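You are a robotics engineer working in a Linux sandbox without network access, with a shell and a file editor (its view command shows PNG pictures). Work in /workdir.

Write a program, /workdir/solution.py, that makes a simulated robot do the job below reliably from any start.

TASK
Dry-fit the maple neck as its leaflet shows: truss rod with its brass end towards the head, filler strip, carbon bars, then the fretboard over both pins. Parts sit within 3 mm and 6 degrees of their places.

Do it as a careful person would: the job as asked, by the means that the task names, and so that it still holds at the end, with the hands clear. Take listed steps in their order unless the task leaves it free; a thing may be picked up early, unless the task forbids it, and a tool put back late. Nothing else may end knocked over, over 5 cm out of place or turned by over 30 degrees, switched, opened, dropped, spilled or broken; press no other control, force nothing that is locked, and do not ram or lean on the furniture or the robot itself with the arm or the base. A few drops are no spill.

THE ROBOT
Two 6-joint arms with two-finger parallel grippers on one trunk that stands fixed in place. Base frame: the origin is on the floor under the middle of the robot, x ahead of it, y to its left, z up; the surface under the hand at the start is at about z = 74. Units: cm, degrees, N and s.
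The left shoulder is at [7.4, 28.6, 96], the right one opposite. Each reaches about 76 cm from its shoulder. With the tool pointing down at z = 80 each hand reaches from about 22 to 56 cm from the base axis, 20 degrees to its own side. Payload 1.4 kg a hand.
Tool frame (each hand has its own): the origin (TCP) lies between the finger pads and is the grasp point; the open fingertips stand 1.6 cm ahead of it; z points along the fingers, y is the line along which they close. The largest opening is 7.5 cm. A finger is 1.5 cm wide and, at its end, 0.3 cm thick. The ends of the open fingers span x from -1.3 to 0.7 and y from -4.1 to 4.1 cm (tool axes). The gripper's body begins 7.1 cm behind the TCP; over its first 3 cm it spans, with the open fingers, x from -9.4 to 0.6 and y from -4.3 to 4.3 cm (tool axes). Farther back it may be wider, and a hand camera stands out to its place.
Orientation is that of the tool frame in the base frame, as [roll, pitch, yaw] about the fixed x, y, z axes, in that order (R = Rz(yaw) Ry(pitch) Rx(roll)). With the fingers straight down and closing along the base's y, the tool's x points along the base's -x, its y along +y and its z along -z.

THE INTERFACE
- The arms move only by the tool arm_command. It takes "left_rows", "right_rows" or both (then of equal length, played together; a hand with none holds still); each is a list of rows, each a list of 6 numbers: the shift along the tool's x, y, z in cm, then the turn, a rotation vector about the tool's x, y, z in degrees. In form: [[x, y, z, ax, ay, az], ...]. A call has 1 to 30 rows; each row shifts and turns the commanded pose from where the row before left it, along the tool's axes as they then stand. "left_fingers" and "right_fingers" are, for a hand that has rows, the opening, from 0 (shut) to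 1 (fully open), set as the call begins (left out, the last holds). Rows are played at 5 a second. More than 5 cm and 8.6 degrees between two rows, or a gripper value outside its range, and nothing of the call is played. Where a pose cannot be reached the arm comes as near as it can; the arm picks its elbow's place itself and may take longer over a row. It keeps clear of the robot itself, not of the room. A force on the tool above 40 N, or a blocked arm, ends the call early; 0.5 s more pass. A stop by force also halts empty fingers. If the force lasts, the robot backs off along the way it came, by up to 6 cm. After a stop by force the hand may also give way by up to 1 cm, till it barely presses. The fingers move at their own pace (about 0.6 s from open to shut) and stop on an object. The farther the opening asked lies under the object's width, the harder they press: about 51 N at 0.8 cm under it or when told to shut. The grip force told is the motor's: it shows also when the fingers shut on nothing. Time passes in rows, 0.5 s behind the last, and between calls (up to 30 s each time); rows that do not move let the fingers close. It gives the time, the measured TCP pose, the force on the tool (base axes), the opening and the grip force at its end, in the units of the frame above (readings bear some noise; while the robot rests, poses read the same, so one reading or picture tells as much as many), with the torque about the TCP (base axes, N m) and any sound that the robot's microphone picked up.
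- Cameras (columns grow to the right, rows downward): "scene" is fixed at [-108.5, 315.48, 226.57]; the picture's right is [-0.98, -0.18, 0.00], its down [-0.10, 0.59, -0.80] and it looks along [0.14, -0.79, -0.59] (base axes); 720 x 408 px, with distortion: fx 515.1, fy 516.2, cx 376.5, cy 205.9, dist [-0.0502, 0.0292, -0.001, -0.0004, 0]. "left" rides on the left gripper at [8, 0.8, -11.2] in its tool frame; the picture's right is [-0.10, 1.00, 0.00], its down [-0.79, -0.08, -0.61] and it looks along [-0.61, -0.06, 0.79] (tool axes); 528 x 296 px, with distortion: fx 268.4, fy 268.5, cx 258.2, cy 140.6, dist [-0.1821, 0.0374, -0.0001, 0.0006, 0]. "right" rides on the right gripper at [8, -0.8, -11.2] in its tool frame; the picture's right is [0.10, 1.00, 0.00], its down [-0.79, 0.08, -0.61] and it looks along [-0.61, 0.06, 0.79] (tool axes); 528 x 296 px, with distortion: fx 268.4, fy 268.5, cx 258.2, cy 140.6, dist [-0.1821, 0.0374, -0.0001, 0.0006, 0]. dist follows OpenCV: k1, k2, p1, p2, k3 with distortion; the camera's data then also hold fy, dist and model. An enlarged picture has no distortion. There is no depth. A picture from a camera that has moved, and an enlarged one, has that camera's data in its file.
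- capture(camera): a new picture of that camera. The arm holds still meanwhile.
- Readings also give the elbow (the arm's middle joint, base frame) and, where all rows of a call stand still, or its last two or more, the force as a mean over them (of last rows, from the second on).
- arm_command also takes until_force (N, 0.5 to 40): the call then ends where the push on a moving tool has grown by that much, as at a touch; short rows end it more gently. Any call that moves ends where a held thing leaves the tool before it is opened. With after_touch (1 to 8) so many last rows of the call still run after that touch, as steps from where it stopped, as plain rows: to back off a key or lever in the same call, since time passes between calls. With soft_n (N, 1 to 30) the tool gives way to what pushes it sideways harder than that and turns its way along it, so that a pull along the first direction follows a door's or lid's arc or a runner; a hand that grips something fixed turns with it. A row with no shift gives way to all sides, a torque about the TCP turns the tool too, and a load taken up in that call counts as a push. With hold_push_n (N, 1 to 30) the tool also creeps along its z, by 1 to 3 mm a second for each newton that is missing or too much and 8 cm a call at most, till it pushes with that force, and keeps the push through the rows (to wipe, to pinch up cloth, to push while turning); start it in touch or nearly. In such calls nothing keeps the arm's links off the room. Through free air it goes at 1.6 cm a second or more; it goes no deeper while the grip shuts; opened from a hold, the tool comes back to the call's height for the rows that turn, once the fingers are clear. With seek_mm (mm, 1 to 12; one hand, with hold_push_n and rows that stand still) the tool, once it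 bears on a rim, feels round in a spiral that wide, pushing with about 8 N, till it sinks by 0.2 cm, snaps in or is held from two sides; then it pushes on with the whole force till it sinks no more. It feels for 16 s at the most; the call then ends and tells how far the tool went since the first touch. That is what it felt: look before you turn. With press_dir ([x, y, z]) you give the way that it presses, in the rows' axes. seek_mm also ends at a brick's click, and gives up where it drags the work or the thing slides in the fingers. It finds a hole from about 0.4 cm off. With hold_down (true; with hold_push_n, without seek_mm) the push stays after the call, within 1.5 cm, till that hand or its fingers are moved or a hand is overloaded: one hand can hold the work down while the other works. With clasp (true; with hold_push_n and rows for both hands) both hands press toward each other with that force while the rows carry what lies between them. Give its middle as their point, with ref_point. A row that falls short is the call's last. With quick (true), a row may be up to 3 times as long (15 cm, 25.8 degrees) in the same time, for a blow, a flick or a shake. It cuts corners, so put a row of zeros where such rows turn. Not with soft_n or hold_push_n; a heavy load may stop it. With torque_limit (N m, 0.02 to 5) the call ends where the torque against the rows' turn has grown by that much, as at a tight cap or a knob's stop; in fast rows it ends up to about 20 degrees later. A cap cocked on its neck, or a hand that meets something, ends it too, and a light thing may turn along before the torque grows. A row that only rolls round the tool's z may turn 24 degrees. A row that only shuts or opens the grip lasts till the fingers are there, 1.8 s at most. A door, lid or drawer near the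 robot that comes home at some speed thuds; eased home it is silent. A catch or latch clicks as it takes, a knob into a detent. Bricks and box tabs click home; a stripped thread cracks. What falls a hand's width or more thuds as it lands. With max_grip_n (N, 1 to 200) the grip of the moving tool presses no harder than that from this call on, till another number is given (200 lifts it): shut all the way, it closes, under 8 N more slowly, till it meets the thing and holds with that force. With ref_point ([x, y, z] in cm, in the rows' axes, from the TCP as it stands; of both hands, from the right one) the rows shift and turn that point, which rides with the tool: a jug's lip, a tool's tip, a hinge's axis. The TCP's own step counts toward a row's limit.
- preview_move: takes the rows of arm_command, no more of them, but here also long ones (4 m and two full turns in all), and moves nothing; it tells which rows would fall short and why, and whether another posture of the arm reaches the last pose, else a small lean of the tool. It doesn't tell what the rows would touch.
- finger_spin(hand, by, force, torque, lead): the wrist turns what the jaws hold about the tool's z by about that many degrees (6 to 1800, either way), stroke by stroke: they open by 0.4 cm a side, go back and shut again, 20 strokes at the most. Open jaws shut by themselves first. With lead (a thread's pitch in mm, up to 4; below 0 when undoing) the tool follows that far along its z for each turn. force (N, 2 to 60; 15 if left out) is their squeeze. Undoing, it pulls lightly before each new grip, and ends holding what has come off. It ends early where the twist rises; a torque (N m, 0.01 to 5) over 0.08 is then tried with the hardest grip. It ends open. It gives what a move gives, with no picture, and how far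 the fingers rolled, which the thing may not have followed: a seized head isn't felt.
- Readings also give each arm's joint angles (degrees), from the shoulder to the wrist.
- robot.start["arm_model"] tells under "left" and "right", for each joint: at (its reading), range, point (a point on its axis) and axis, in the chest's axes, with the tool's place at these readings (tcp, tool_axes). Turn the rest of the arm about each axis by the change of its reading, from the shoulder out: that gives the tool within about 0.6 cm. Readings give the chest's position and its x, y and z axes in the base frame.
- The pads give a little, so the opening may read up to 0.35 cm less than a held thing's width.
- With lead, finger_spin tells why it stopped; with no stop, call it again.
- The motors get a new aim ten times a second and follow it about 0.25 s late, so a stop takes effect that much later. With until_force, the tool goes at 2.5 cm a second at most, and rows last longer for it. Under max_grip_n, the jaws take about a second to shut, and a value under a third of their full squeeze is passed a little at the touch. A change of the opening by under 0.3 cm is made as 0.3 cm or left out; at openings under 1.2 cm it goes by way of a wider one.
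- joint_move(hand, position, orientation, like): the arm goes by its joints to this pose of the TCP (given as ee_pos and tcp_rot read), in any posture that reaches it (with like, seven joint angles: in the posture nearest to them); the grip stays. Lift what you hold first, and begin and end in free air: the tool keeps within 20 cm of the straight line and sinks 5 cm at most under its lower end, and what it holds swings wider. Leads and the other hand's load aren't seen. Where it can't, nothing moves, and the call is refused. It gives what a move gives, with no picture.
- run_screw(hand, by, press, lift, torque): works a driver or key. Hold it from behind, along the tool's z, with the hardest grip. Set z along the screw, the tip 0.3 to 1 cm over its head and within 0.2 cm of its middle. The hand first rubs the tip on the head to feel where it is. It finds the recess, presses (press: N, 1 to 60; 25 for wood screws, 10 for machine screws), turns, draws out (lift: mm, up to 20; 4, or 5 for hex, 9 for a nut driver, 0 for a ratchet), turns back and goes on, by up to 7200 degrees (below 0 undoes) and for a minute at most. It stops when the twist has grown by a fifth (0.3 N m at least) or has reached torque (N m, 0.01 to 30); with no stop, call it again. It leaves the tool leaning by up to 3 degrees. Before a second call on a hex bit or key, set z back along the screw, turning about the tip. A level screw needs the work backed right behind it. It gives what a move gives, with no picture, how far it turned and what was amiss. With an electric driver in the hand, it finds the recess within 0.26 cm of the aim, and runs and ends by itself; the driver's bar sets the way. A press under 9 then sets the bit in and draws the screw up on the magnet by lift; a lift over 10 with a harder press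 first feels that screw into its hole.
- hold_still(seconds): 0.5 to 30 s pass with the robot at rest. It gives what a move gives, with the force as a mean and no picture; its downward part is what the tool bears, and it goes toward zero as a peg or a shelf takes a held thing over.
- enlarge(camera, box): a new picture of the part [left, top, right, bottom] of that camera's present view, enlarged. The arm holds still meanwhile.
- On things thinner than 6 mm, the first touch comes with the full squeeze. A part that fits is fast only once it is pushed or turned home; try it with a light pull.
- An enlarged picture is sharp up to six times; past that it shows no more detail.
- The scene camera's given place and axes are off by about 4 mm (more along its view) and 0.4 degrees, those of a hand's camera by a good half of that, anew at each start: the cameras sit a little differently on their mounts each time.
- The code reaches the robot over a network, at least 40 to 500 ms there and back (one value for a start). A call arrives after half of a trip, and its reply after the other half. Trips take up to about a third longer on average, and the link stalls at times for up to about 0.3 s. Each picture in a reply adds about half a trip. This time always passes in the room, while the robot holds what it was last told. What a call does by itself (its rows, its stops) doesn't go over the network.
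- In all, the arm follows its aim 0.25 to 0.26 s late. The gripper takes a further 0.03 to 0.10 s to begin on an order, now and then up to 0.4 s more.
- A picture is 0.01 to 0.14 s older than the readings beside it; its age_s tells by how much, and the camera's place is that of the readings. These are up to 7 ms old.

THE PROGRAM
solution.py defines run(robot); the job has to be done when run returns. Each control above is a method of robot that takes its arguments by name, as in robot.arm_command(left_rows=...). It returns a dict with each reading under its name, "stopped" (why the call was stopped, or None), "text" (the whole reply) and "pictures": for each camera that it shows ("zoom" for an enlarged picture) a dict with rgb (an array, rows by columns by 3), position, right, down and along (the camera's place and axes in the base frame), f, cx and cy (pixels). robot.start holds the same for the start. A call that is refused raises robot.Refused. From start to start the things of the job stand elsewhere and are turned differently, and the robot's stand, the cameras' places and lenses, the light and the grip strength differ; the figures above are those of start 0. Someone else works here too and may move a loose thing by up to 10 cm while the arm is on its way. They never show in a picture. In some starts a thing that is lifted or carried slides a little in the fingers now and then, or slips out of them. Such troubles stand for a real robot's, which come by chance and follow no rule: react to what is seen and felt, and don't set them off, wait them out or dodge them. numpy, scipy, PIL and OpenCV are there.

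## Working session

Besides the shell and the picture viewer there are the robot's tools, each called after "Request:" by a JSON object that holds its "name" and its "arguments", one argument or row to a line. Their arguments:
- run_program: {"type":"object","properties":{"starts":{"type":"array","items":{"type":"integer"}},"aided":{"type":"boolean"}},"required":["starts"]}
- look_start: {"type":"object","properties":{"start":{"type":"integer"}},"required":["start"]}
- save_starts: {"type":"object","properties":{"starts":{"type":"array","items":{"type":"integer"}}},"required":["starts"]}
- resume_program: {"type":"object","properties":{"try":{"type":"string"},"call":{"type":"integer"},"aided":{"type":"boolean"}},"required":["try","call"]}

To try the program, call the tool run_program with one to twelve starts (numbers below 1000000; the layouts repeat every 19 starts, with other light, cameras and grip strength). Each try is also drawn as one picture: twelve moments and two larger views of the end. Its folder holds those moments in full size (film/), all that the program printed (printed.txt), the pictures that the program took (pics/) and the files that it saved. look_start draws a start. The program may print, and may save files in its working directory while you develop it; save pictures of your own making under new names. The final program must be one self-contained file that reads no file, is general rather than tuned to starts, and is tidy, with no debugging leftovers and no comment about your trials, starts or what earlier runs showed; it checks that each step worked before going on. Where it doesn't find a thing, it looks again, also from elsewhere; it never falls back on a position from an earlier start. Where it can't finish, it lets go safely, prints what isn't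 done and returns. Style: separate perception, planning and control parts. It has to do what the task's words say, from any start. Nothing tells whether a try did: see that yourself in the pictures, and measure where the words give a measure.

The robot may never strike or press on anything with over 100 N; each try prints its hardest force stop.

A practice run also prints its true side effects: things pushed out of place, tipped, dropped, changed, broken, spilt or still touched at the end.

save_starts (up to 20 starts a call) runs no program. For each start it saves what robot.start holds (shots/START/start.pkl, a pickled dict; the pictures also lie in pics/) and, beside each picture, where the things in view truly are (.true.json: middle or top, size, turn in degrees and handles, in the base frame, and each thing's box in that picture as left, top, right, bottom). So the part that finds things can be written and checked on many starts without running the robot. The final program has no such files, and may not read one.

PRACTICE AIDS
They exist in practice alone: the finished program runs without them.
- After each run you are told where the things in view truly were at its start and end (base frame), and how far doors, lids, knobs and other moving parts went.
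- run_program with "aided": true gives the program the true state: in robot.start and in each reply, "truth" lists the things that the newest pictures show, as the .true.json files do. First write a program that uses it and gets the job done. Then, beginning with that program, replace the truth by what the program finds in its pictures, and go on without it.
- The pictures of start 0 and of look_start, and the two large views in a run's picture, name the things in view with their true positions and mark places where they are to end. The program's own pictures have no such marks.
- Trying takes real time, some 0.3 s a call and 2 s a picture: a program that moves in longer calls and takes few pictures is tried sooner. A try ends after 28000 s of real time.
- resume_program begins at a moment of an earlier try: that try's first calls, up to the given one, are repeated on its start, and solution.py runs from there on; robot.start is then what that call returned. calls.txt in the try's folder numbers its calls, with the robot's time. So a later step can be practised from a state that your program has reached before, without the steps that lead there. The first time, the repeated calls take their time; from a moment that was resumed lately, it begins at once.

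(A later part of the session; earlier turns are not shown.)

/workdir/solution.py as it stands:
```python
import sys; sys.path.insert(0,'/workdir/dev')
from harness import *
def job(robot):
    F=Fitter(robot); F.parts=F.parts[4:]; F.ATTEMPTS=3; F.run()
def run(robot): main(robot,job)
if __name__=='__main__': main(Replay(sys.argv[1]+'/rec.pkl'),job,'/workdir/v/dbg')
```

```bash
cd /workdir; ls dev; wc -l dev/c*.py; cat dev/c9*.py
```

```text
__pycache__
ba0.pkl
ba0.py
ba1.pkl
ba1.py
board0.pkl
build.py
c1_geom.py
c2_models.py
c3_vision.py
c4_belief.py
c5_find.py
c6_plan.py
c7_control.py
c8_survey.py
c9_job.py
cc.py
collect.py
core.py
core_old.py
dbg.py
ed.py
err0.py
ev.py
fin.py
final.py
fit0.py
gp.py
harness.py
init.pkl
jc.py
kin.py
lay.py
lib.py
ml.py
neckpics.pkl
o1.py
o2.py
o3.py
o4.py
o5.py
o6.py
o7.py
old_job.txt
raw.py
rp.py
sh.py
sol_board.py
sol_drop.py
sol_nudge.py
sol_stub.py
t1.py
t2.py
t3.py
t4.py
t5.py
t6.py
t7.py
tr.py
tx.py
vis.py
   199 dev/c1_geom.py
   158 dev/c2_models.py
   172 dev/c3_vision.py
   269 dev/c4_belief.py
   153 dev/c5_find.py
   273 dev/c6_plan.py
   164 dev/c7_control.py
   247 dev/c8_survey.py
   567 dev/c9_job.py
    16 dev/cc.py
    19 dev/collect.py
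  2202 dev/core.py
  1272 dev/core_old.py
  5711 total


# ======================================================================================
# The job: one hand works on a part while the other hand's camera watches one of its ends
# ======================================================================================

class Handling:
    def __init__(self, scout, part, hand):
        self.scout, self.belief, self.planner, self.driver = scout, scout.belief, scout.planner, scout.driver
        self.neck, self.part, self.hand, self.watcher = scout.neck, part, hand, other(hand)
        self.end = 1  # the sign of the part's x at the watched end

    def face(self, pose):
        """Chooses the end that the watcher can reach best when the part has this pose."""
        shoulder = self.belief.arms[self.watcher].chain.points[0]
        self.end = int(np.sign(apply(inverse(pose), shoulder + 20 * X_AXIS)[0]))

    def post(self, hand, pose, end, others):
        """Brings this hand's camera to where it sees one end of the part aslant."""
        targets = apply(pose, end * (self.part.length / 2 - np.array([[1], [-2], [-5], [6], [11]])) * X_AXIS)
        bearings = heading(pose) + (end < 0) * np.pi + rad([70, -70])
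        elevation = 50 if self.part.kind == "board" else 40
        return self.driver.travel_to_any(hand, self.planner.viewpoints(hand, targets, bearings, others, 23, elevation))

    def watch(self, hand, end, span):
        """An enlarged picture of one end of the part."""
        return self.scout.look(hand, [self.part], apply(self.belief.pose(self.part), self.part.end_patch(end, span)))[0]

    def peek(self):
        """An enlarged picture of the part at the fingers, from the working hand."""
        tool = inverse(self.belief.pose(self.part)) @ self.belief.tool(self.hand)
        points = [(tool[0, 3] + np.sign(tool[0, 0]) * x, y, 0) for x in (0, 2, 4, 5.5) for y in (-3.6, 3.6)]
        return self.scout.look(self.hand, [self.part], apply(self.belief.pose(self.part), points))[0]

    def look_closely(self):
        """Measures the part with both cameras, first widely, then closely; tells whether it was there."""
        verdicts = [self.scout.look(hand, [self.part])[0] for hand in (self.watcher, self.hand)]
        verdicts.append(self.watch(self.watcher, self.end, 8))
        say('see', verdicts)
        return any(verdicts) and verdicts[-1] not in (ABSENT, ENDLESS)

    def check_hold(self):
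        if not self.belief.in_fingers(self.hand, self.part):
            raise Trouble(f"the {self.part.name} is not in the fingers")

    def lose(self):
        self.belief.forget(self.part)
        raise Trouble(f"the {self.part.name} is no longer where it was")


class Reaching(Handling):
    """Brings the fingers to a pose in the frame of a part that lies at rest."""

    def arrive(self, goal, opening):
        belief, planner, part, hand = self.belief, self.planner, self.part, self.hand
        over = planner.over(hand, belief.pose(part) @ goal, 6)
        self.driver.travel(hand, over, opening)
        self.face(belief.pose(part))
        self.post(self.watcher, belief.pose(part), self.end, np.array([over, planner.over(hand, belief.pose(part) @ goal, 0)]))
        belief.loosen(part, (0.3, 0.1, 0.02, 0.3, 0.03, 0.3))
        roll = roll_of(belief.pose(part))
        if part.disturbed:
            self.scout.look(self.watcher)
            self.scout.look(hand)
            self.scout.find_roll(part)
        if not self.look_closely():
            self.lose()
        if abs(roll_of(belief.pose(part)) - roll) > rad(12):
            raise Trouble(f"the {part.name} lies otherwise than it seemed")

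    def miss(self, goal):
        """How far the fingertips are from their goal, in the part's axes."""
        tool = inverse(self.belief.pose(self.part)) @ self.belief.tool(self.hand)
        return apply(tool, TIP_Z * Z_AXIS) - apply(goal, TIP_Z * Z_AXIS)

    def reach_down(self, goal, opening, within):
        """Stops short till the fingers are sure to pass the part.

        The joints stick, so each try ends a little elsewhere; the later ones are judged more mildly.
        """
        belief, part, hand, height = self.belief, self.part, self.hand, 1.5
        for mildness in np.linspace(0.85, 2.1, 9):
            self.driver.approach(hand, self.planner.over(hand, belief.pose(part) @ goal, height), opening)
            if not self.peek():
                self.lose()
            miss = rotation(roll_of(belief.pose(part)) * X_AXIS) @ self.miss(goal)
            say('grasp miss', miss)
            if (np.abs(miss) < mildness * np.array(within)).all():
                return
            height = 0 if abs(miss[1]) < 2 * mildness * within[1] else 1.5
        raise Trouble(f"the fingers did not get to the {part.name}")

    def push(self, shift):
        """Moves the fingers straight on by so much in the part's axes."""
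        shifts = np.outer([0.5, 1], self.belief.pose(self.part)[:3, :3] @ shift)
        path = self.planner.posture(self.hand, pose_of(np.eye(3), shifts) @ self.belief.tool(self.hand))
        self.driver.step_by(self.hand, path - self.belief.joints(self.hand))


class Swing(Reaching):
    """Pulls one side of the board nearer with the shut fingers."""

    def run(self, point, hook, swung):
        belief, part, hand, far = self.belief, self.part, self.hand, np.sign(point[1])
        self.arrive(hook, 0)
        self.reach_down(hook, 0, (0.8, 0.3, 0.25))
        for gap in (HOOK_GAP + far * self.miss(hook)[1], 0.1, 0.1):
            pull = far * (point[1] - apply(inverse(belief.pose(part)) @ swung, (*point, 0))[1])
            if pull < 0.3:
                break
            self.push(-far * (pull + gap) * Y_AXIS)
            belief.put(part, swung, (0.5, 0.5, 0.03, 0.5, 0.05, 2))
            if not self.look_closely():
                self.lose()
            say('swung', pull, (inverse(swung) @ belief.pose(part))[:3, 3], np.degrees(turn_of(inverse(swung) @ belief.pose(part))))
        self.driver.lift(hand, 5)


class Nudge(Reaching):
    """Shifts a strip that lies too far along its channel. The fingers go by the neck, as the strip hardly shows."""

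    def __init__(self, scout, strip):
        super().__init__(scout, scout.neck, HANDS[0])
        self.strip = strip

    def lose(self):
        raise Trouble("the neck does not show")

    def come_down(self, place, asides, opening, within):
        self.hand, goal = self.planner.choose_touch(self.strip.seat * (1, 1, 0) + place, asides)
        if self.hand is None:
            raise Trouble(f"the {self.strip.name} is out of reach")
        self.watcher = other(self.hand)
        self.arrive(goal, FULL_GAP)
        self.reach_down(goal, opening, within)
        return goal

    def draw(self, end):
        """Pinches an end that rests on the wood beyond the channel, and draws it back till it can drop in."""
        opening = self.strip.width + OPENING
        goal = self.come_down((end * (self.strip.length / 2 - 4.5), 0, 0), [0], opening, (0.5, 0.25, 0.1))
        self.driver.fingers(self.hand, 0)
        say('pinched', self.belief.arms[self.hand].gap, self.miss(goal))
        self.push(-1.5 * end * X_AXIS)
        say('drawn', self.belief.arms[self.hand].gap, self.miss(goal))
        self.driver.relax(self.hand)
        self.driver.fingers(self.hand, opening)
        self.driver.lift(self.hand, 6)

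    def poke(self, slide):
        """One open finger dips into the pocket at the head, and pushes the filler toward the heel."""
        aside = FULL_GAP / 2 + 0.17
        goal = self.come_down((self.strip.length / 2 + slide + 1.3, 0, -0.36), (-aside, aside), FULL_GAP, (0.3, 0.14, 0.1))
        for gap in (0.4 + self.miss(goal)[0], *[0] * 6):
            say('poke %.2f' % slide, self.miss(goal))
            self.push(-self.miss(goal) * (0, 1, 1) - (gap + 0.8 * slide) * X_AXIS)
            self.peek()
            self.watch(self.watcher, self.end, 8)
            slide = self.scout.slide_in_channel(self.watcher, self.strip, self.end)
            if not slide > 0.12:
                break
        say('poke %.2f' % slide, self.miss(goal))
        self.push(0.5 * X_AXIS + 0.2 * Z_AXIS)
        self.driver.lift(self.hand, 6)


class Pick(Reaching):
    def run(self, grip, righting):
        belief, driver, part, hand = self.belief, self.driver, self.part, self.hand
        self.arrive(righting @ grip, FULL_GAP)
        if part.kind == "rod" and self.scout.shows_brass(self.watcher, part, self.end) == (self.end < 0):
            turned = belief.pose(part) @ turned_about(SLEEVE_X * X_AXIS, rotation(np.pi * Z_AXIS))
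            belief.put(part, turned, (0.3, 0.2, 0.03, 0.5, 0.05, 0.5))
            raise Trouble("the truss rod lies the other way round")
        if abs(roll_of(belief.pose(part))) > rad(78):
            raise Trouble(f"the {part.name} lies on its side")
        leaning = abs(roll_of(righting))
        goal = righting @ raised(grip, -min(0.5 * leaning, 0.2))  # the pads have to get under a leaning strip's corner
        self.reach_down(goal, part.width + OPENING + leaning, (0.5, 0.2 - 0.1 * leaning, 0.15 * part.height))
        driver.fingers(hand, 0)
        say('gap', belief.arms[hand].gap)
        self.check_hold()
        if belief.arms[hand].gap > 1.14 * part.width:
            raise Trouble(f"the {part.name} is caught by its corners")
        part.anchor = part.anchor @ righting
        belief.loosen(part, (0, 0, 0.3 * leaning, 0, 0, 0))
        self.take_hold()
        self.peek()
        driver.lift_part(part, 6)
        self.check_hold()
        belief.loosen(part, (0.1, 0.02, 0.05, 0.5, 1.0, 0.3))
        self.peek()
        self.look_closely()
        say(part.name, 'in hand', belief.arms[hand].gap, (inverse(belief.local(part)) @ inverse(grip))[:3, 3], np.degrees(turn_of(belief.local(part) @ grip)))

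    def take_hold(self):
        """The part now rides with the hand; a strip is squared up between the pads."""
        belief, part = self.belief, self.part
        belief.loosen(part, (0.08, 0.3, 0.06, 4, 0.3, 2))
        belief.hand_over(part, self.hand)
        if part.kind != "board":
            closing = belief.local(part)[1]  # the tool's y in the part's axes, and the part's offset along it
            rates = np.zeros((3, len(belief.state)))
            rates[:, part.slot] = np.eye(6)[[1, 3, 5]]
            surprise = np.sign(closing[1]) * np.array([-closing[3], closing[2], -closing[0]])
            belief.learn(rates, surprise, (0.03, rad(0.4), rad(0.3)))


class Placing(Handling):
    """Sets a held part down on the neck aslant, one end first. It is steered by that end and by its middle.

    A strip's middle is where the fingers hold it.
    """

    # How closely the leading end (x, y, z) and the middle (y, z) have to follow a step.
    ENTERING = (0.3, 0.06, 0.2, 0.1, 0.8)
    POISED = (0.06, 0.08, 0.2, 0.08, 0.3)
    SINKING = (0.1, 0.1, 0.15, 0.1, 0.1)
    ZIGZAG = np.array([1, -1, 1, -1, 1, -1, 0.5, 0])

    def __init__(self, scout, part):
        super().__init__(scout, part, part.holder)
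        self.face(self.belief.pose(self.neck))
        self.lead = self.end if part.kind in ("bar", "board") else -1  # the middle channel has a wall at the heel only
        ends = (PINS if part.kind == "board" else part.axis(2))[::-self.lead]
        middle = ends.mean(axis=0) if part.kind == "board" else apply(inverse(self.belief.local(part)), TIP_Z * Z_AXIS) * X_AXIS
        self.marks = np.array([ends[0], middle, ends[1]]) - part.height * Z_AXIS

    def standing(self):
        """For the underside's leading end, middle and other end: the offset from its place, and the height over the neck."""
        pose = inverse(self.belief.pose(self.neck)) @ self.belief.pose(self.part)
        return apply(pose, self.marks) - (self.marks + self.part.seat) * (1, 1, 0)

    def off(self, where):
        """The shift that is still needed to get to where: the leading end's x, y, z and the middle's y, z."""
        return where - self.standing().ravel()[[0, 1, 2, 4, 5]]

    def slanted(self, where):
        """The part's pose when it has got to where."""
        x, _, end, y, middle = where
        pitch = (middle - end) / (self.marks[0, 0] - self.marks[1, 0])
        shift = (*self.part.seat[:2] + (x, y), middle + pitch * self.marks[1, 0])
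        return self.belief.pose(self.neck) @ frame(shift, pitch * Y_AXIS) @ frame(self.part.height * Z_AXIS)

    def posture_for(self, where, height=0):
        return self.planner.over(self.hand, self.slanted(where) @ inverse(self.belief.local(self.part)), height)

    def tips_below(self):
        """How far the lowest fingertip reaches below the part's underside."""
        half = self.belief.arms[self.hand].gap / 2
        tips = apply(inverse(self.belief.local(self.part)), [(x, y, TIP_Z) for x in TIP_X for y in (-half, half)])
        return -tips[:, 2].min() - self.part.height

    def measure(self):
        self.check_hold()
        verdicts = [self.peek(), self.watch(self.watcher, self.end, 14)]
        if ABSENT in verdicts:
            self.belief.loosen(self.part, (0.8, 0.05, 0.2, 1, 3, 0.5))
            self.look_closely()
            verdicts = [self.peek(), self.watch(self.watcher, self.end, 14)]
        say(caller(), ''.join('-' if v is None else 'nesW'[v] for v in verdicts), self.standing().ravel())
        if not any(verdicts):
            raise Trouble(f"the {self.part.name} does not show in the fingers")

    def carry(self, where):
        """Brings the part over its place, and the watcher beside it."""
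        dipped = np.subtract(where, (0, 0, 1.5, 0, 0))
        postures = np.array([self.posture_for(where, 3.5), self.posture_for(where), self.posture_for(dipped)])
        self.driver.travel(self.hand, postures[0])
        self.check_hold()
        self.post(self.watcher, self.slanted(where), self.end, postures)
        self.belief.loosen(self.part, (0.3, 0.02, 0.05, 0.5, 1.0, 0.2))
        self.look_closely()

    def hover(self, where):
        for _ in range(4):
            self.driver.approach(self.hand, self.posture_for(where))
            self.measure()
            if (np.abs(self.off(where)) < (0.35, 0.35, 0.45, 0.25, 0.35)).all():
                break

    def steer(self, shift, tolerance, sways=np.zeros((1, 5))):
        """Shifts the leading end and the middle by so much, with these sways on the way."""
        points = apply(self.belief.pose(self.part), self.marks[:2])
        onward = self.planner.small_step(self.hand, points, shift, tolerance)
        aside = [self.planner.small_step(self.hand, points, sway, tolerance, True) for sway in sways]
        self.driver.step_by(self.hand, np.outer(np.linspace(0, 1, len(sways) + 1)[1:], onward) + aside)
        self.belief.loosen(self.part, (0.08, 0.01, 0.04, 0.3, 0.4, 0.1))
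        self.measure()

    def settle(self, where, tolerance, within):
        """Steers toward where till the part is within so much of it, and tells whether it got there."""
        for _ in range(4):
            if (np.abs(self.off(where)) < within).all():
                break
            self.steer(self.off(where), tolerance)
        return (np.abs(self.off(where)) < within).all()

    def withdraw(self):
        self.driver.lift(self.hand, 2.5)
        self.belief.loosen(self.part, (0.1, 0.01, 0.05, 0.3, 1.0, 0.1))
        self.measure()

    def let_go(self):
        self.driver.relax(self.hand)
        self.belief.hand_over(self.part, None)
        self.driver.fingers(self.hand, min(self.belief.arms[self.hand].gap + 0.9 + 0.2 * self.part.width, FULL_GAP))
        self.driver.lift(self.hand, 6)
        self.driver.fingers(self.hand, FULL_GAP)

    def give_up(self):
        """Lays the part on the neck as well as it can."""
        where = (0, 0.7, 0.3, 0.7, 0.3)
        with contextlib.suppress(Trouble):
            self.driver.travel(self.hand, self.posture_for(where, 3.5))
            self.driver.approach(self.hand, self.posture_for(where))
        self.let_go()


class StripPlacing(Placing):
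    def run(self):
        where = np.array([-0.45 * self.lead, 0, 0.65, 0, 1.0])
        self.carry(where)
        for width in (0.2, 0.3, 0.4):
            self.hover(where)
            if self.enter(where, width) and self.butt() and self.sink():
                return self.let_go()
            tell('retry', self.part.kind)
            self.withdraw()
        raise Trouble(f"the {self.part.name} did not go into its channel")

    def enter(self, where, width):
        """Dips the leading end into the channel, short of the channel's end. Swaying, it finds the gap."""
        self.settle(where - (0, 0, 0.3, 0, 0), self.ENTERING, (0.45, 0.12, 0.4, 0.15, 1))
        self.steer(self.off(where - (0, 0, 1.15, 0, 0.3)), self.ENTERING, np.outer(self.ZIGZAG, (0, width, 0, 0, 0)))
        return self.standing()[0, 2] < -0.25

    def butt(self):
        """The rod and the bars fill their channels, so they are pushed against the wall at their leading end."""
        if self.part.kind == "filler":
            return True
        where = (0.35 * self.lead, 0, -0.65, 0, self.tips_below() + 0.8)
        for _ in range(4):
            self.steer(self.off(where) * (1, 0, 1, 1, 1), self.POISED)
            along, _, end = self.standing()[0]
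            if end > -0.1 or self.lead * along > 0:
                break
        return end < -0.1

    def sink(self):
        """Lowers the strip till the fingertips stand on the neck. Its leading end stays down and guides the rest in.

        The wrist levels the strip even if the shoulder sticks, so no step is longer than that end is deep.
        """
        filler = self.part.kind == "filler"
        for leeway in np.linspace(0.11, 0.19, 9):
            deepest = self.tips_below()
            (along, _, end), (_, _, middle), (_, _, far) = self.standing()
            if end > -0.03:
                break
            down, astray = middle < min(deepest + 0.2, -0.04), filler and abs(along) > leeway
            if down and not astray and far < (0.15 if filler else -0.1):
                return True
            end_goal = np.clip(1.5 * deepest, -0.6, -0.22) if down and not astray else -0.6
            # Friction holds a strip back while the fingertips stand on the neck, so they come up to shift it.
            shift = self.off((0, 0, end_goal, 0, deepest + (0.4 if astray else -0.15)))
            shift[:2] = shift[0] if filler else 0.12 * self.lead, 0
            shift[4] = max(shift[4], min(end + 0.15, -0.15))
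            self.steer(shift, self.SINKING)
        return False

    def inspect(self):
        """Whether the strip lies in its channel, which of its ends stand out, and how far it has slid toward the head."""
        scout, part, pose = self.scout, self.part, self.belief.pose(self.neck) @ frame(self.part.seat)
        self.belief.put(part, pose, (0.1, 0.03, 0.03, 1, 0.1, 0.1))
        scout.look(self.hand)
        there, proud, slides = scout.shows_in_channel(self.hand, part), [], []
        for hand, end in ((self.watcher, self.end), (self.hand, -self.end)):
            self.post(hand, pose, end, self.belief.joints(other(hand)))
            scout.look(hand)
            self.watch(hand, end, 6)
            there |= scout.shows_in_channel(hand, part)
            proud += [] if scout.lies_flush(hand, part) else [end]
            slides += [scout.slide_in_channel(hand, part, end)] if part.kind == "filler" else []
        tell(part.kind, self.hand[0], 'there', there, 'proud', proud, np.array(slides))
        return there, proud, 0 if np.isnan(slides).all() else np.nanmean(slides)

    def check(self):
        """Whether the strip that has left the fingers lies in its place, or can be nudged there."""
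        self.part.fitted = True
        there, proud, slide = self.inspect()
        for leeway in (0.18, 0.18, 0.22):
            if there and len(proud) == 1:
                Nudge(self.scout, self.part).draw(proud[0])
            elif there and not proud and slide > leeway:
                Nudge(self.scout, self.part).poke(slide)
            else:
                break
            there, proud, slide = self.inspect()
        if not there or proud or slide > 0.3:
            self.belief.forget(self.part)
        return self.part.fitted


class BoardPlacing(Placing):
    ON_PIN = PIN_HEIGHT - 0.25  # an end that is lower than this has its pin in its hole

    def run(self):
        if self.tips_below() > 0.15:
            return self.set_down()
        above = np.array([0, 0, PIN_HEIGHT + 0.55, 0, PIN_HEIGHT + 0.8])
        self.carry(above)
        self.driver.approach(self.hand, self.posture_for(above, 1.2))  # the arm learns how far the load draws it down
        for short, width in ((0.25, 0.15), (0.12, 0.25), (0.35, 0.25), (0.18, 0.35)):
            where = above - (short * self.lead, 0, 0, 0, 0)
            self.hover(where)
            if self.first_pin(where, width) and self.second_pin():
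                return self.let_go()
            tell('retry board')
            self.withdraw()
        raise Trouble("the fretboard did not go over its pins")

    def first_pin(self, where, width):
        """Lowers the leading end on its pin, short of the hole. Pressed down it slides on, and swaying it finds the hole."""
        self.settle(where - (0, 0, 0.3, 0, 0), (0.07, 0.05, 0.2, 0.1, 0.6), (0.12, 0.1, 0.25, 0.2, 1))
        sways = np.outer(np.r_[self.ZIGZAG[:4], self.ZIGZAG], (0, width, 0, 0, 0))
        shift = self.off(where - (0, 0, where[2] + 0.1, 0, 0.3))
        for _ in range(3):
            self.steer(shift, (0.08, 0.06, 0.15, 0.15, 0.6), sways)
            if self.standing()[0, 2] < self.ON_PIN:
                return True
            shift = self.off(where * (0, 0, 0, 0, 0.8)) * (1, 1, 0, 1, 1) - (0, 0, 0.15, 0, 0)
        return False

    def second_pin(self):
        """Swings the board about the first pin while its other end comes down."""
        for width in (0.12, 0.2, 0.25):
            self.settle((0, 0, 0.1, 0, 0.7), self.POISED, (1, 1, 1, 0.06, 0.5))
            if self.standing()[0, 2] > self.ON_PIN:
                break
            self.steer(self.off((0, 0, -0.1, 0, -0.15)) * (0, 0, 1, 1, 1), self.SINKING, np.outer(self.ZIGZAG, (0, 0, 0, width, 0)))
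            if self.standing()[:, 2].max() < self.ON_PIN:
                return True
        return False

    def set_down(self):
        """Lays the board on the neck beside its place, on one pin and overhanging, to be gripped anew."""
        y = -0.5 * self.planner.outward()
        x = 2.2 * np.sign(PINS[np.argmax(y * PINS[:, 1]), 0])
        self.carry((x, y, 1.6, y, 1.6))
        self.hover((x, y, 1.6, y, 1.6))
        for _ in range(3):
            self.steer(self.off((x, y, 0.1, y, 0.1)), self.SINKING)
            if self.standing()[1, 2] < PIN_HEIGHT:
                break
        self.let_go()

    def check(self):
        """Whether the board that has left the fingers lies on the neck with both pins in its holes."""
        if self.part.anchor is None:
            return False
        self.belief.loosen(self.part, (0.1, 0.1, 0.2, 2, 0.5, 0.3))
        seen = self.look_closely()
        if self.post(self.hand, self.belief.pose(self.part), -self.end, self.belief.joints(self.watcher)):
            self.scout.look(self.hand, [self.part])
            self.watch(self.hand, -self.end, 8)
        tell('left', seen, self.standing().ravel())
        return seen and np.abs(self.standing()).max() < 0.25


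class Fitter:
    ATTEMPTS = 10

    def __init__(self, robot):
        self.neck = Body("neck", "neck", neck_shape(), (NECK_LENGTH, 5.35, NECK_HEIGHT))
        filler, bar = (40.6, 0.6, 0.6), (37.0, 0.5, 0.95)
        self.parts = [
            Body("truss rod", "rod", rod_shape(), (43.3, 0.62, 0.95), (1.2, 0, -0.65), 0.4),
            Body("filler strip", "filler", strip_shape(*filler), filler, (-0.08, 0, -0.05), 0.23),
            Body("first carbon bar", "bar", strip_shape(*bar), bar, (0, SIDE_CHANNEL_Y, -0.05), 0.38),
            Body("second carbon bar", "bar", strip_shape(*bar), bar, (0, -SIDE_CHANNEL_Y, -0.05), 0.38),
            Body("fretboard", "board", board_shape(), (NECK_LENGTH, 5.25, 0.6), (0, 0, 0.6), 0.52, -0.95)]
        self.belief = Belief(robot.start, [self.neck, *self.parts])
        self.planner = Planner(self.belief, self.neck)
        self.driver = Driver(robot, self.belief, self.planner)
        self.scout = Scout(self.belief, self.planner, self.driver, self.neck)
        self.swung = False

    def fetch(self, part):
        if part.anchor is None:
            self.scout.find(part)
        if part.kind == "board":
            self.swing(part)
        pose = self.belief.pose(part)
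        righting = self.planner.righting(part, pose)
        _, hand, grip = self.planner.choose_grip(part, pose @ righting)
        if hand is None:
            self.belief.forget(part)
            raise Trouble(f"the {part.name} is out of reach")
        say(part.name, hand, self.belief.pose(part)[:3, 3], 'grip', grip[:3, 3], np.degrees(turn_of(grip @ inverse(frame(turn=pointing_down(np.pi * (grip[0, 0] > 0)))))))
        Pick(self.scout, part, hand).run(grip, righting)

    def swing(self, board):
        """Draws the board nearer, once, if it lies far away."""
        point, swung = (None, None) if self.swung else self.planner.choose_swing(board)
        hand, hook = self.planner.choose_hook(board, point) if point else (None, None)
        if hand:
            say('swing', hand, self.belief.pose(board)[:3, 3], (inverse(self.belief.pose(self.neck)) @ self.belief.pose(board))[:3, 3], swung[:3, 3])
            Swing(self.scout, board, hand).run(point, hook, swung)
            self.swung = True

    def recover(self, part):
        """After a trouble the hands get clear of the things. A part that has left the fingers has to be found anew."""
        part.disturbed = True
        if part.holder and not self.belief.in_fingers(part.holder, part):
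            self.belief.forget(part)
        for hand in HANDS:
            if self.belief.tool(hand)[2, 3] < TABLE_Z + NECK_HEIGHT + 5:
                with contextlib.suppress(Trouble):
                    if part.holder == hand:
                        self.driver.lift_part(part, 4)
                    else:
                        self.driver.fingers(hand, min(self.belief.arms[hand].gap + 1.2, FULL_GAP))
                        self.driver.lift(hand, 6)
        if part.anchor is None:
            self.stand_back()

    def stand_back(self):
        for hand in sorted(HANDS, key=lambda hand: -self.belief.tool(hand)[2, 3]):
            with contextlib.suppress(Trouble):
                self.driver.make_way(hand, self.belief.joints(other(hand)))

    def fit(self, part):
        placing, reason = None, "it did not stay in its place"
        for _ in range(self.ATTEMPTS):
            try:
                if placing is None:
                    if part.holder is None:
                        self.fetch(part)
                    placing = (BoardPlacing if part.kind == "board" else StripPlacing)(self.scout, part)
                if part.holder:
                    placing.run()
                if placing.check():
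                    return
                placing = None
            except Trouble as trouble:
                tell('TROUBLE', trouble)
                reason = trouble
                self.recover(part)
        if part.holder:
            Placing(self.scout, part).give_up()
        raise Trouble(reason)

    def run(self):
        remaining = list(self.parts)
        try:
            self.scout.find_neck()
            while remaining:
                self.fit(remaining[0])
                remaining.pop(0)
        except Trouble as trouble:
            print(f"Not fitted: {', '.join(part.name for part in remaining)} ({trouble}).")
        self.stand_back()


def run(robot):
    Fitter(robot).run()
```

```bash
cd /workdir; grep -n -E "second_pin|first_pin|retry|left|TROUBLE" runs/033_start75/log.txt | head -80; cat dev/final.py; cat dev/ed.py; grep -n "PIN_HEIGHT" dev/c[1-8]*.py
```

```text
100:[117.6] left True [ 2.22 -0.14  0.12  2.2  -0.36  0.41  2.18 -0.58  0.7 ]
147:[163.3] first_pin/settle WW [ 0.25 -0.1   0.72  0.25 -0.09  1.26  0.24 -0.07  1.81]
151:[172.8] first_pin WW [ 0.01 -0.11  0.15  0.01 -0.04  0.87  0.    0.03  1.59]
155:[179.2] second_pin WW [-0.01 -0.09  0.38 -0.01 -0.03  0.28 -0.    0.03  0.18]
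156:[179.2] retry board
168:[195.5] first_pin WW [ 0.02 -0.09  0.16  0.01 -0.11  0.79 -0.   -0.13  1.43]
172:[197.8] second_pin/settle WW [-0.02 -0.05  0.16 -0.01  0.09  0.76 -0.01  0.24  1.37]
176:[200.2] second_pin/settle WW [-0.03 -0.06  0.15 -0.03  0.01  0.76 -0.03  0.09  1.37]
180:[206.6] second_pin WW [ 0.02 -0.03  0.37  0.02 -0.    0.27  0.03  0.02  0.17]
181:[206.6] retry board
193:[215.5] first_pin/settle WW [ 0.43  0.06  0.88  0.42  0.01  1.29  0.41 -0.04  1.7 ]
197:[225.0] first_pin WW [ 0.05 -0.08  0.16  0.03 -0.08  0.97  0.02 -0.08  1.78]
201:[227.4] second_pin/settle WW [ 0.02 -0.06  0.16  0.   -0.06  0.95 -0.01 -0.05  1.73]
205:[233.8] second_pin WW [-0.04 -0.06  0.38 -0.04 -0.03  0.28 -0.04  0.    0.18]
206:[233.8] retry board
218:[242.9] first_pin/settle WW [ 0.18 -0.18  0.72  0.18 -0.11  1.19  0.18 -0.04  1.66]
222:[245.3] first_pin/settle WW [0.13 0.11 1.15 0.12 0.08 1.31 0.12 0.04 1.48]
226:[247.8] first_pin/settle WW [ 0.21 -0.23  0.8   0.22 -0.09  1.2   0.22  0.06  1.59]
230:[250.2] first_pin/settle WW [ 0.06 -0.07  1.02  0.06 -0.1   1.21  0.05 -0.13  1.4 ]
234:[261.8] first_pin WW [ 0.04 -0.1   0.17  0.04  0.06  0.83  0.04  0.22  1.5 ]
238:[264.2] second_pin/settle WW [ 0.02 -0.1   0.16  0.01 -0.05  0.83  0.    0.01  1.5 ]
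242:[270.6] second_pin WW [-0.02 -0.06  0.39 -0.02 -0.02  0.28 -0.01  0.02  0.17]
243:[270.6] retry board
248:[273.8] TROUBLE the fretboard did not go over its pins
264:[289.0] first_pin/settle WW [ 0.29 -0.09  0.72  0.29 -0.13  1.09  0.28 -0.17  1.45]
268:[298.4] first_pin WW [ 0.04 -0.    0.24  0.03  0.1   0.87  0.03  0.2   1.51]
272:[300.7] second_pin/settle WW [ 0.03 -0.02  0.24  0.03  0.06  0.89  0.03  0.13  1.55]
276:[307.1] second_pin WW [ 0.01 -0.    0.37  0.01 -0.01  0.38  0.01 -0.02  0.39]
280:[314.8] second_pin WW [ 0.01  0.01  0.3   0.01  0.    0.21  0.01 -0.    0.12]
289:[330.3] left True [ 0.01 -0.01  0.12  0.01  0.03  0.08  0.01  0.06  0.04]
"""Builds the self-contained solution: python3 dev/final.py [out]"""
import glob,re,sys,ast
src=''.join(open(f).read() for f in sorted(glob.glob('/workdir/dev/c[0-9]*_*.py')))
lines=[l for l in src.split('\n') if not re.match(r'\s*(say|tell)\(',l)]
src='\n'.join(lines)
assert not re.search(r'\b(say|tell|caller)\(',src)
ast.parse(src)
open(sys.argv[1] if len(sys.argv)>1 else '/workdir/solution.py','w').write(src)
print(len(lines),'lines; longest',max(map(len,lines)))
def sub(f,*pairs):
    p='/workdir/dev/'+f; s=open(p).read()
    for a,b in zip(pairs[::2],pairs[1::2]):
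        assert s.count(a)==1,(f,a,s.count(a)); s=s.replace(a,b)
    open(p,'w').write(s)
def between(f,a,b,new):
    p='/workdir/dev/'+f; s=open(p).read(); assert s.count(a)==1,(f,a,s.count(a)); i=s.index(a); j=s.index(b,i+1) if b else len(s)
    open(p,'w').write(s[:i]+new+s[j:])
dev/c2_models.py:14:PIN_HEIGHT = 0.62
```

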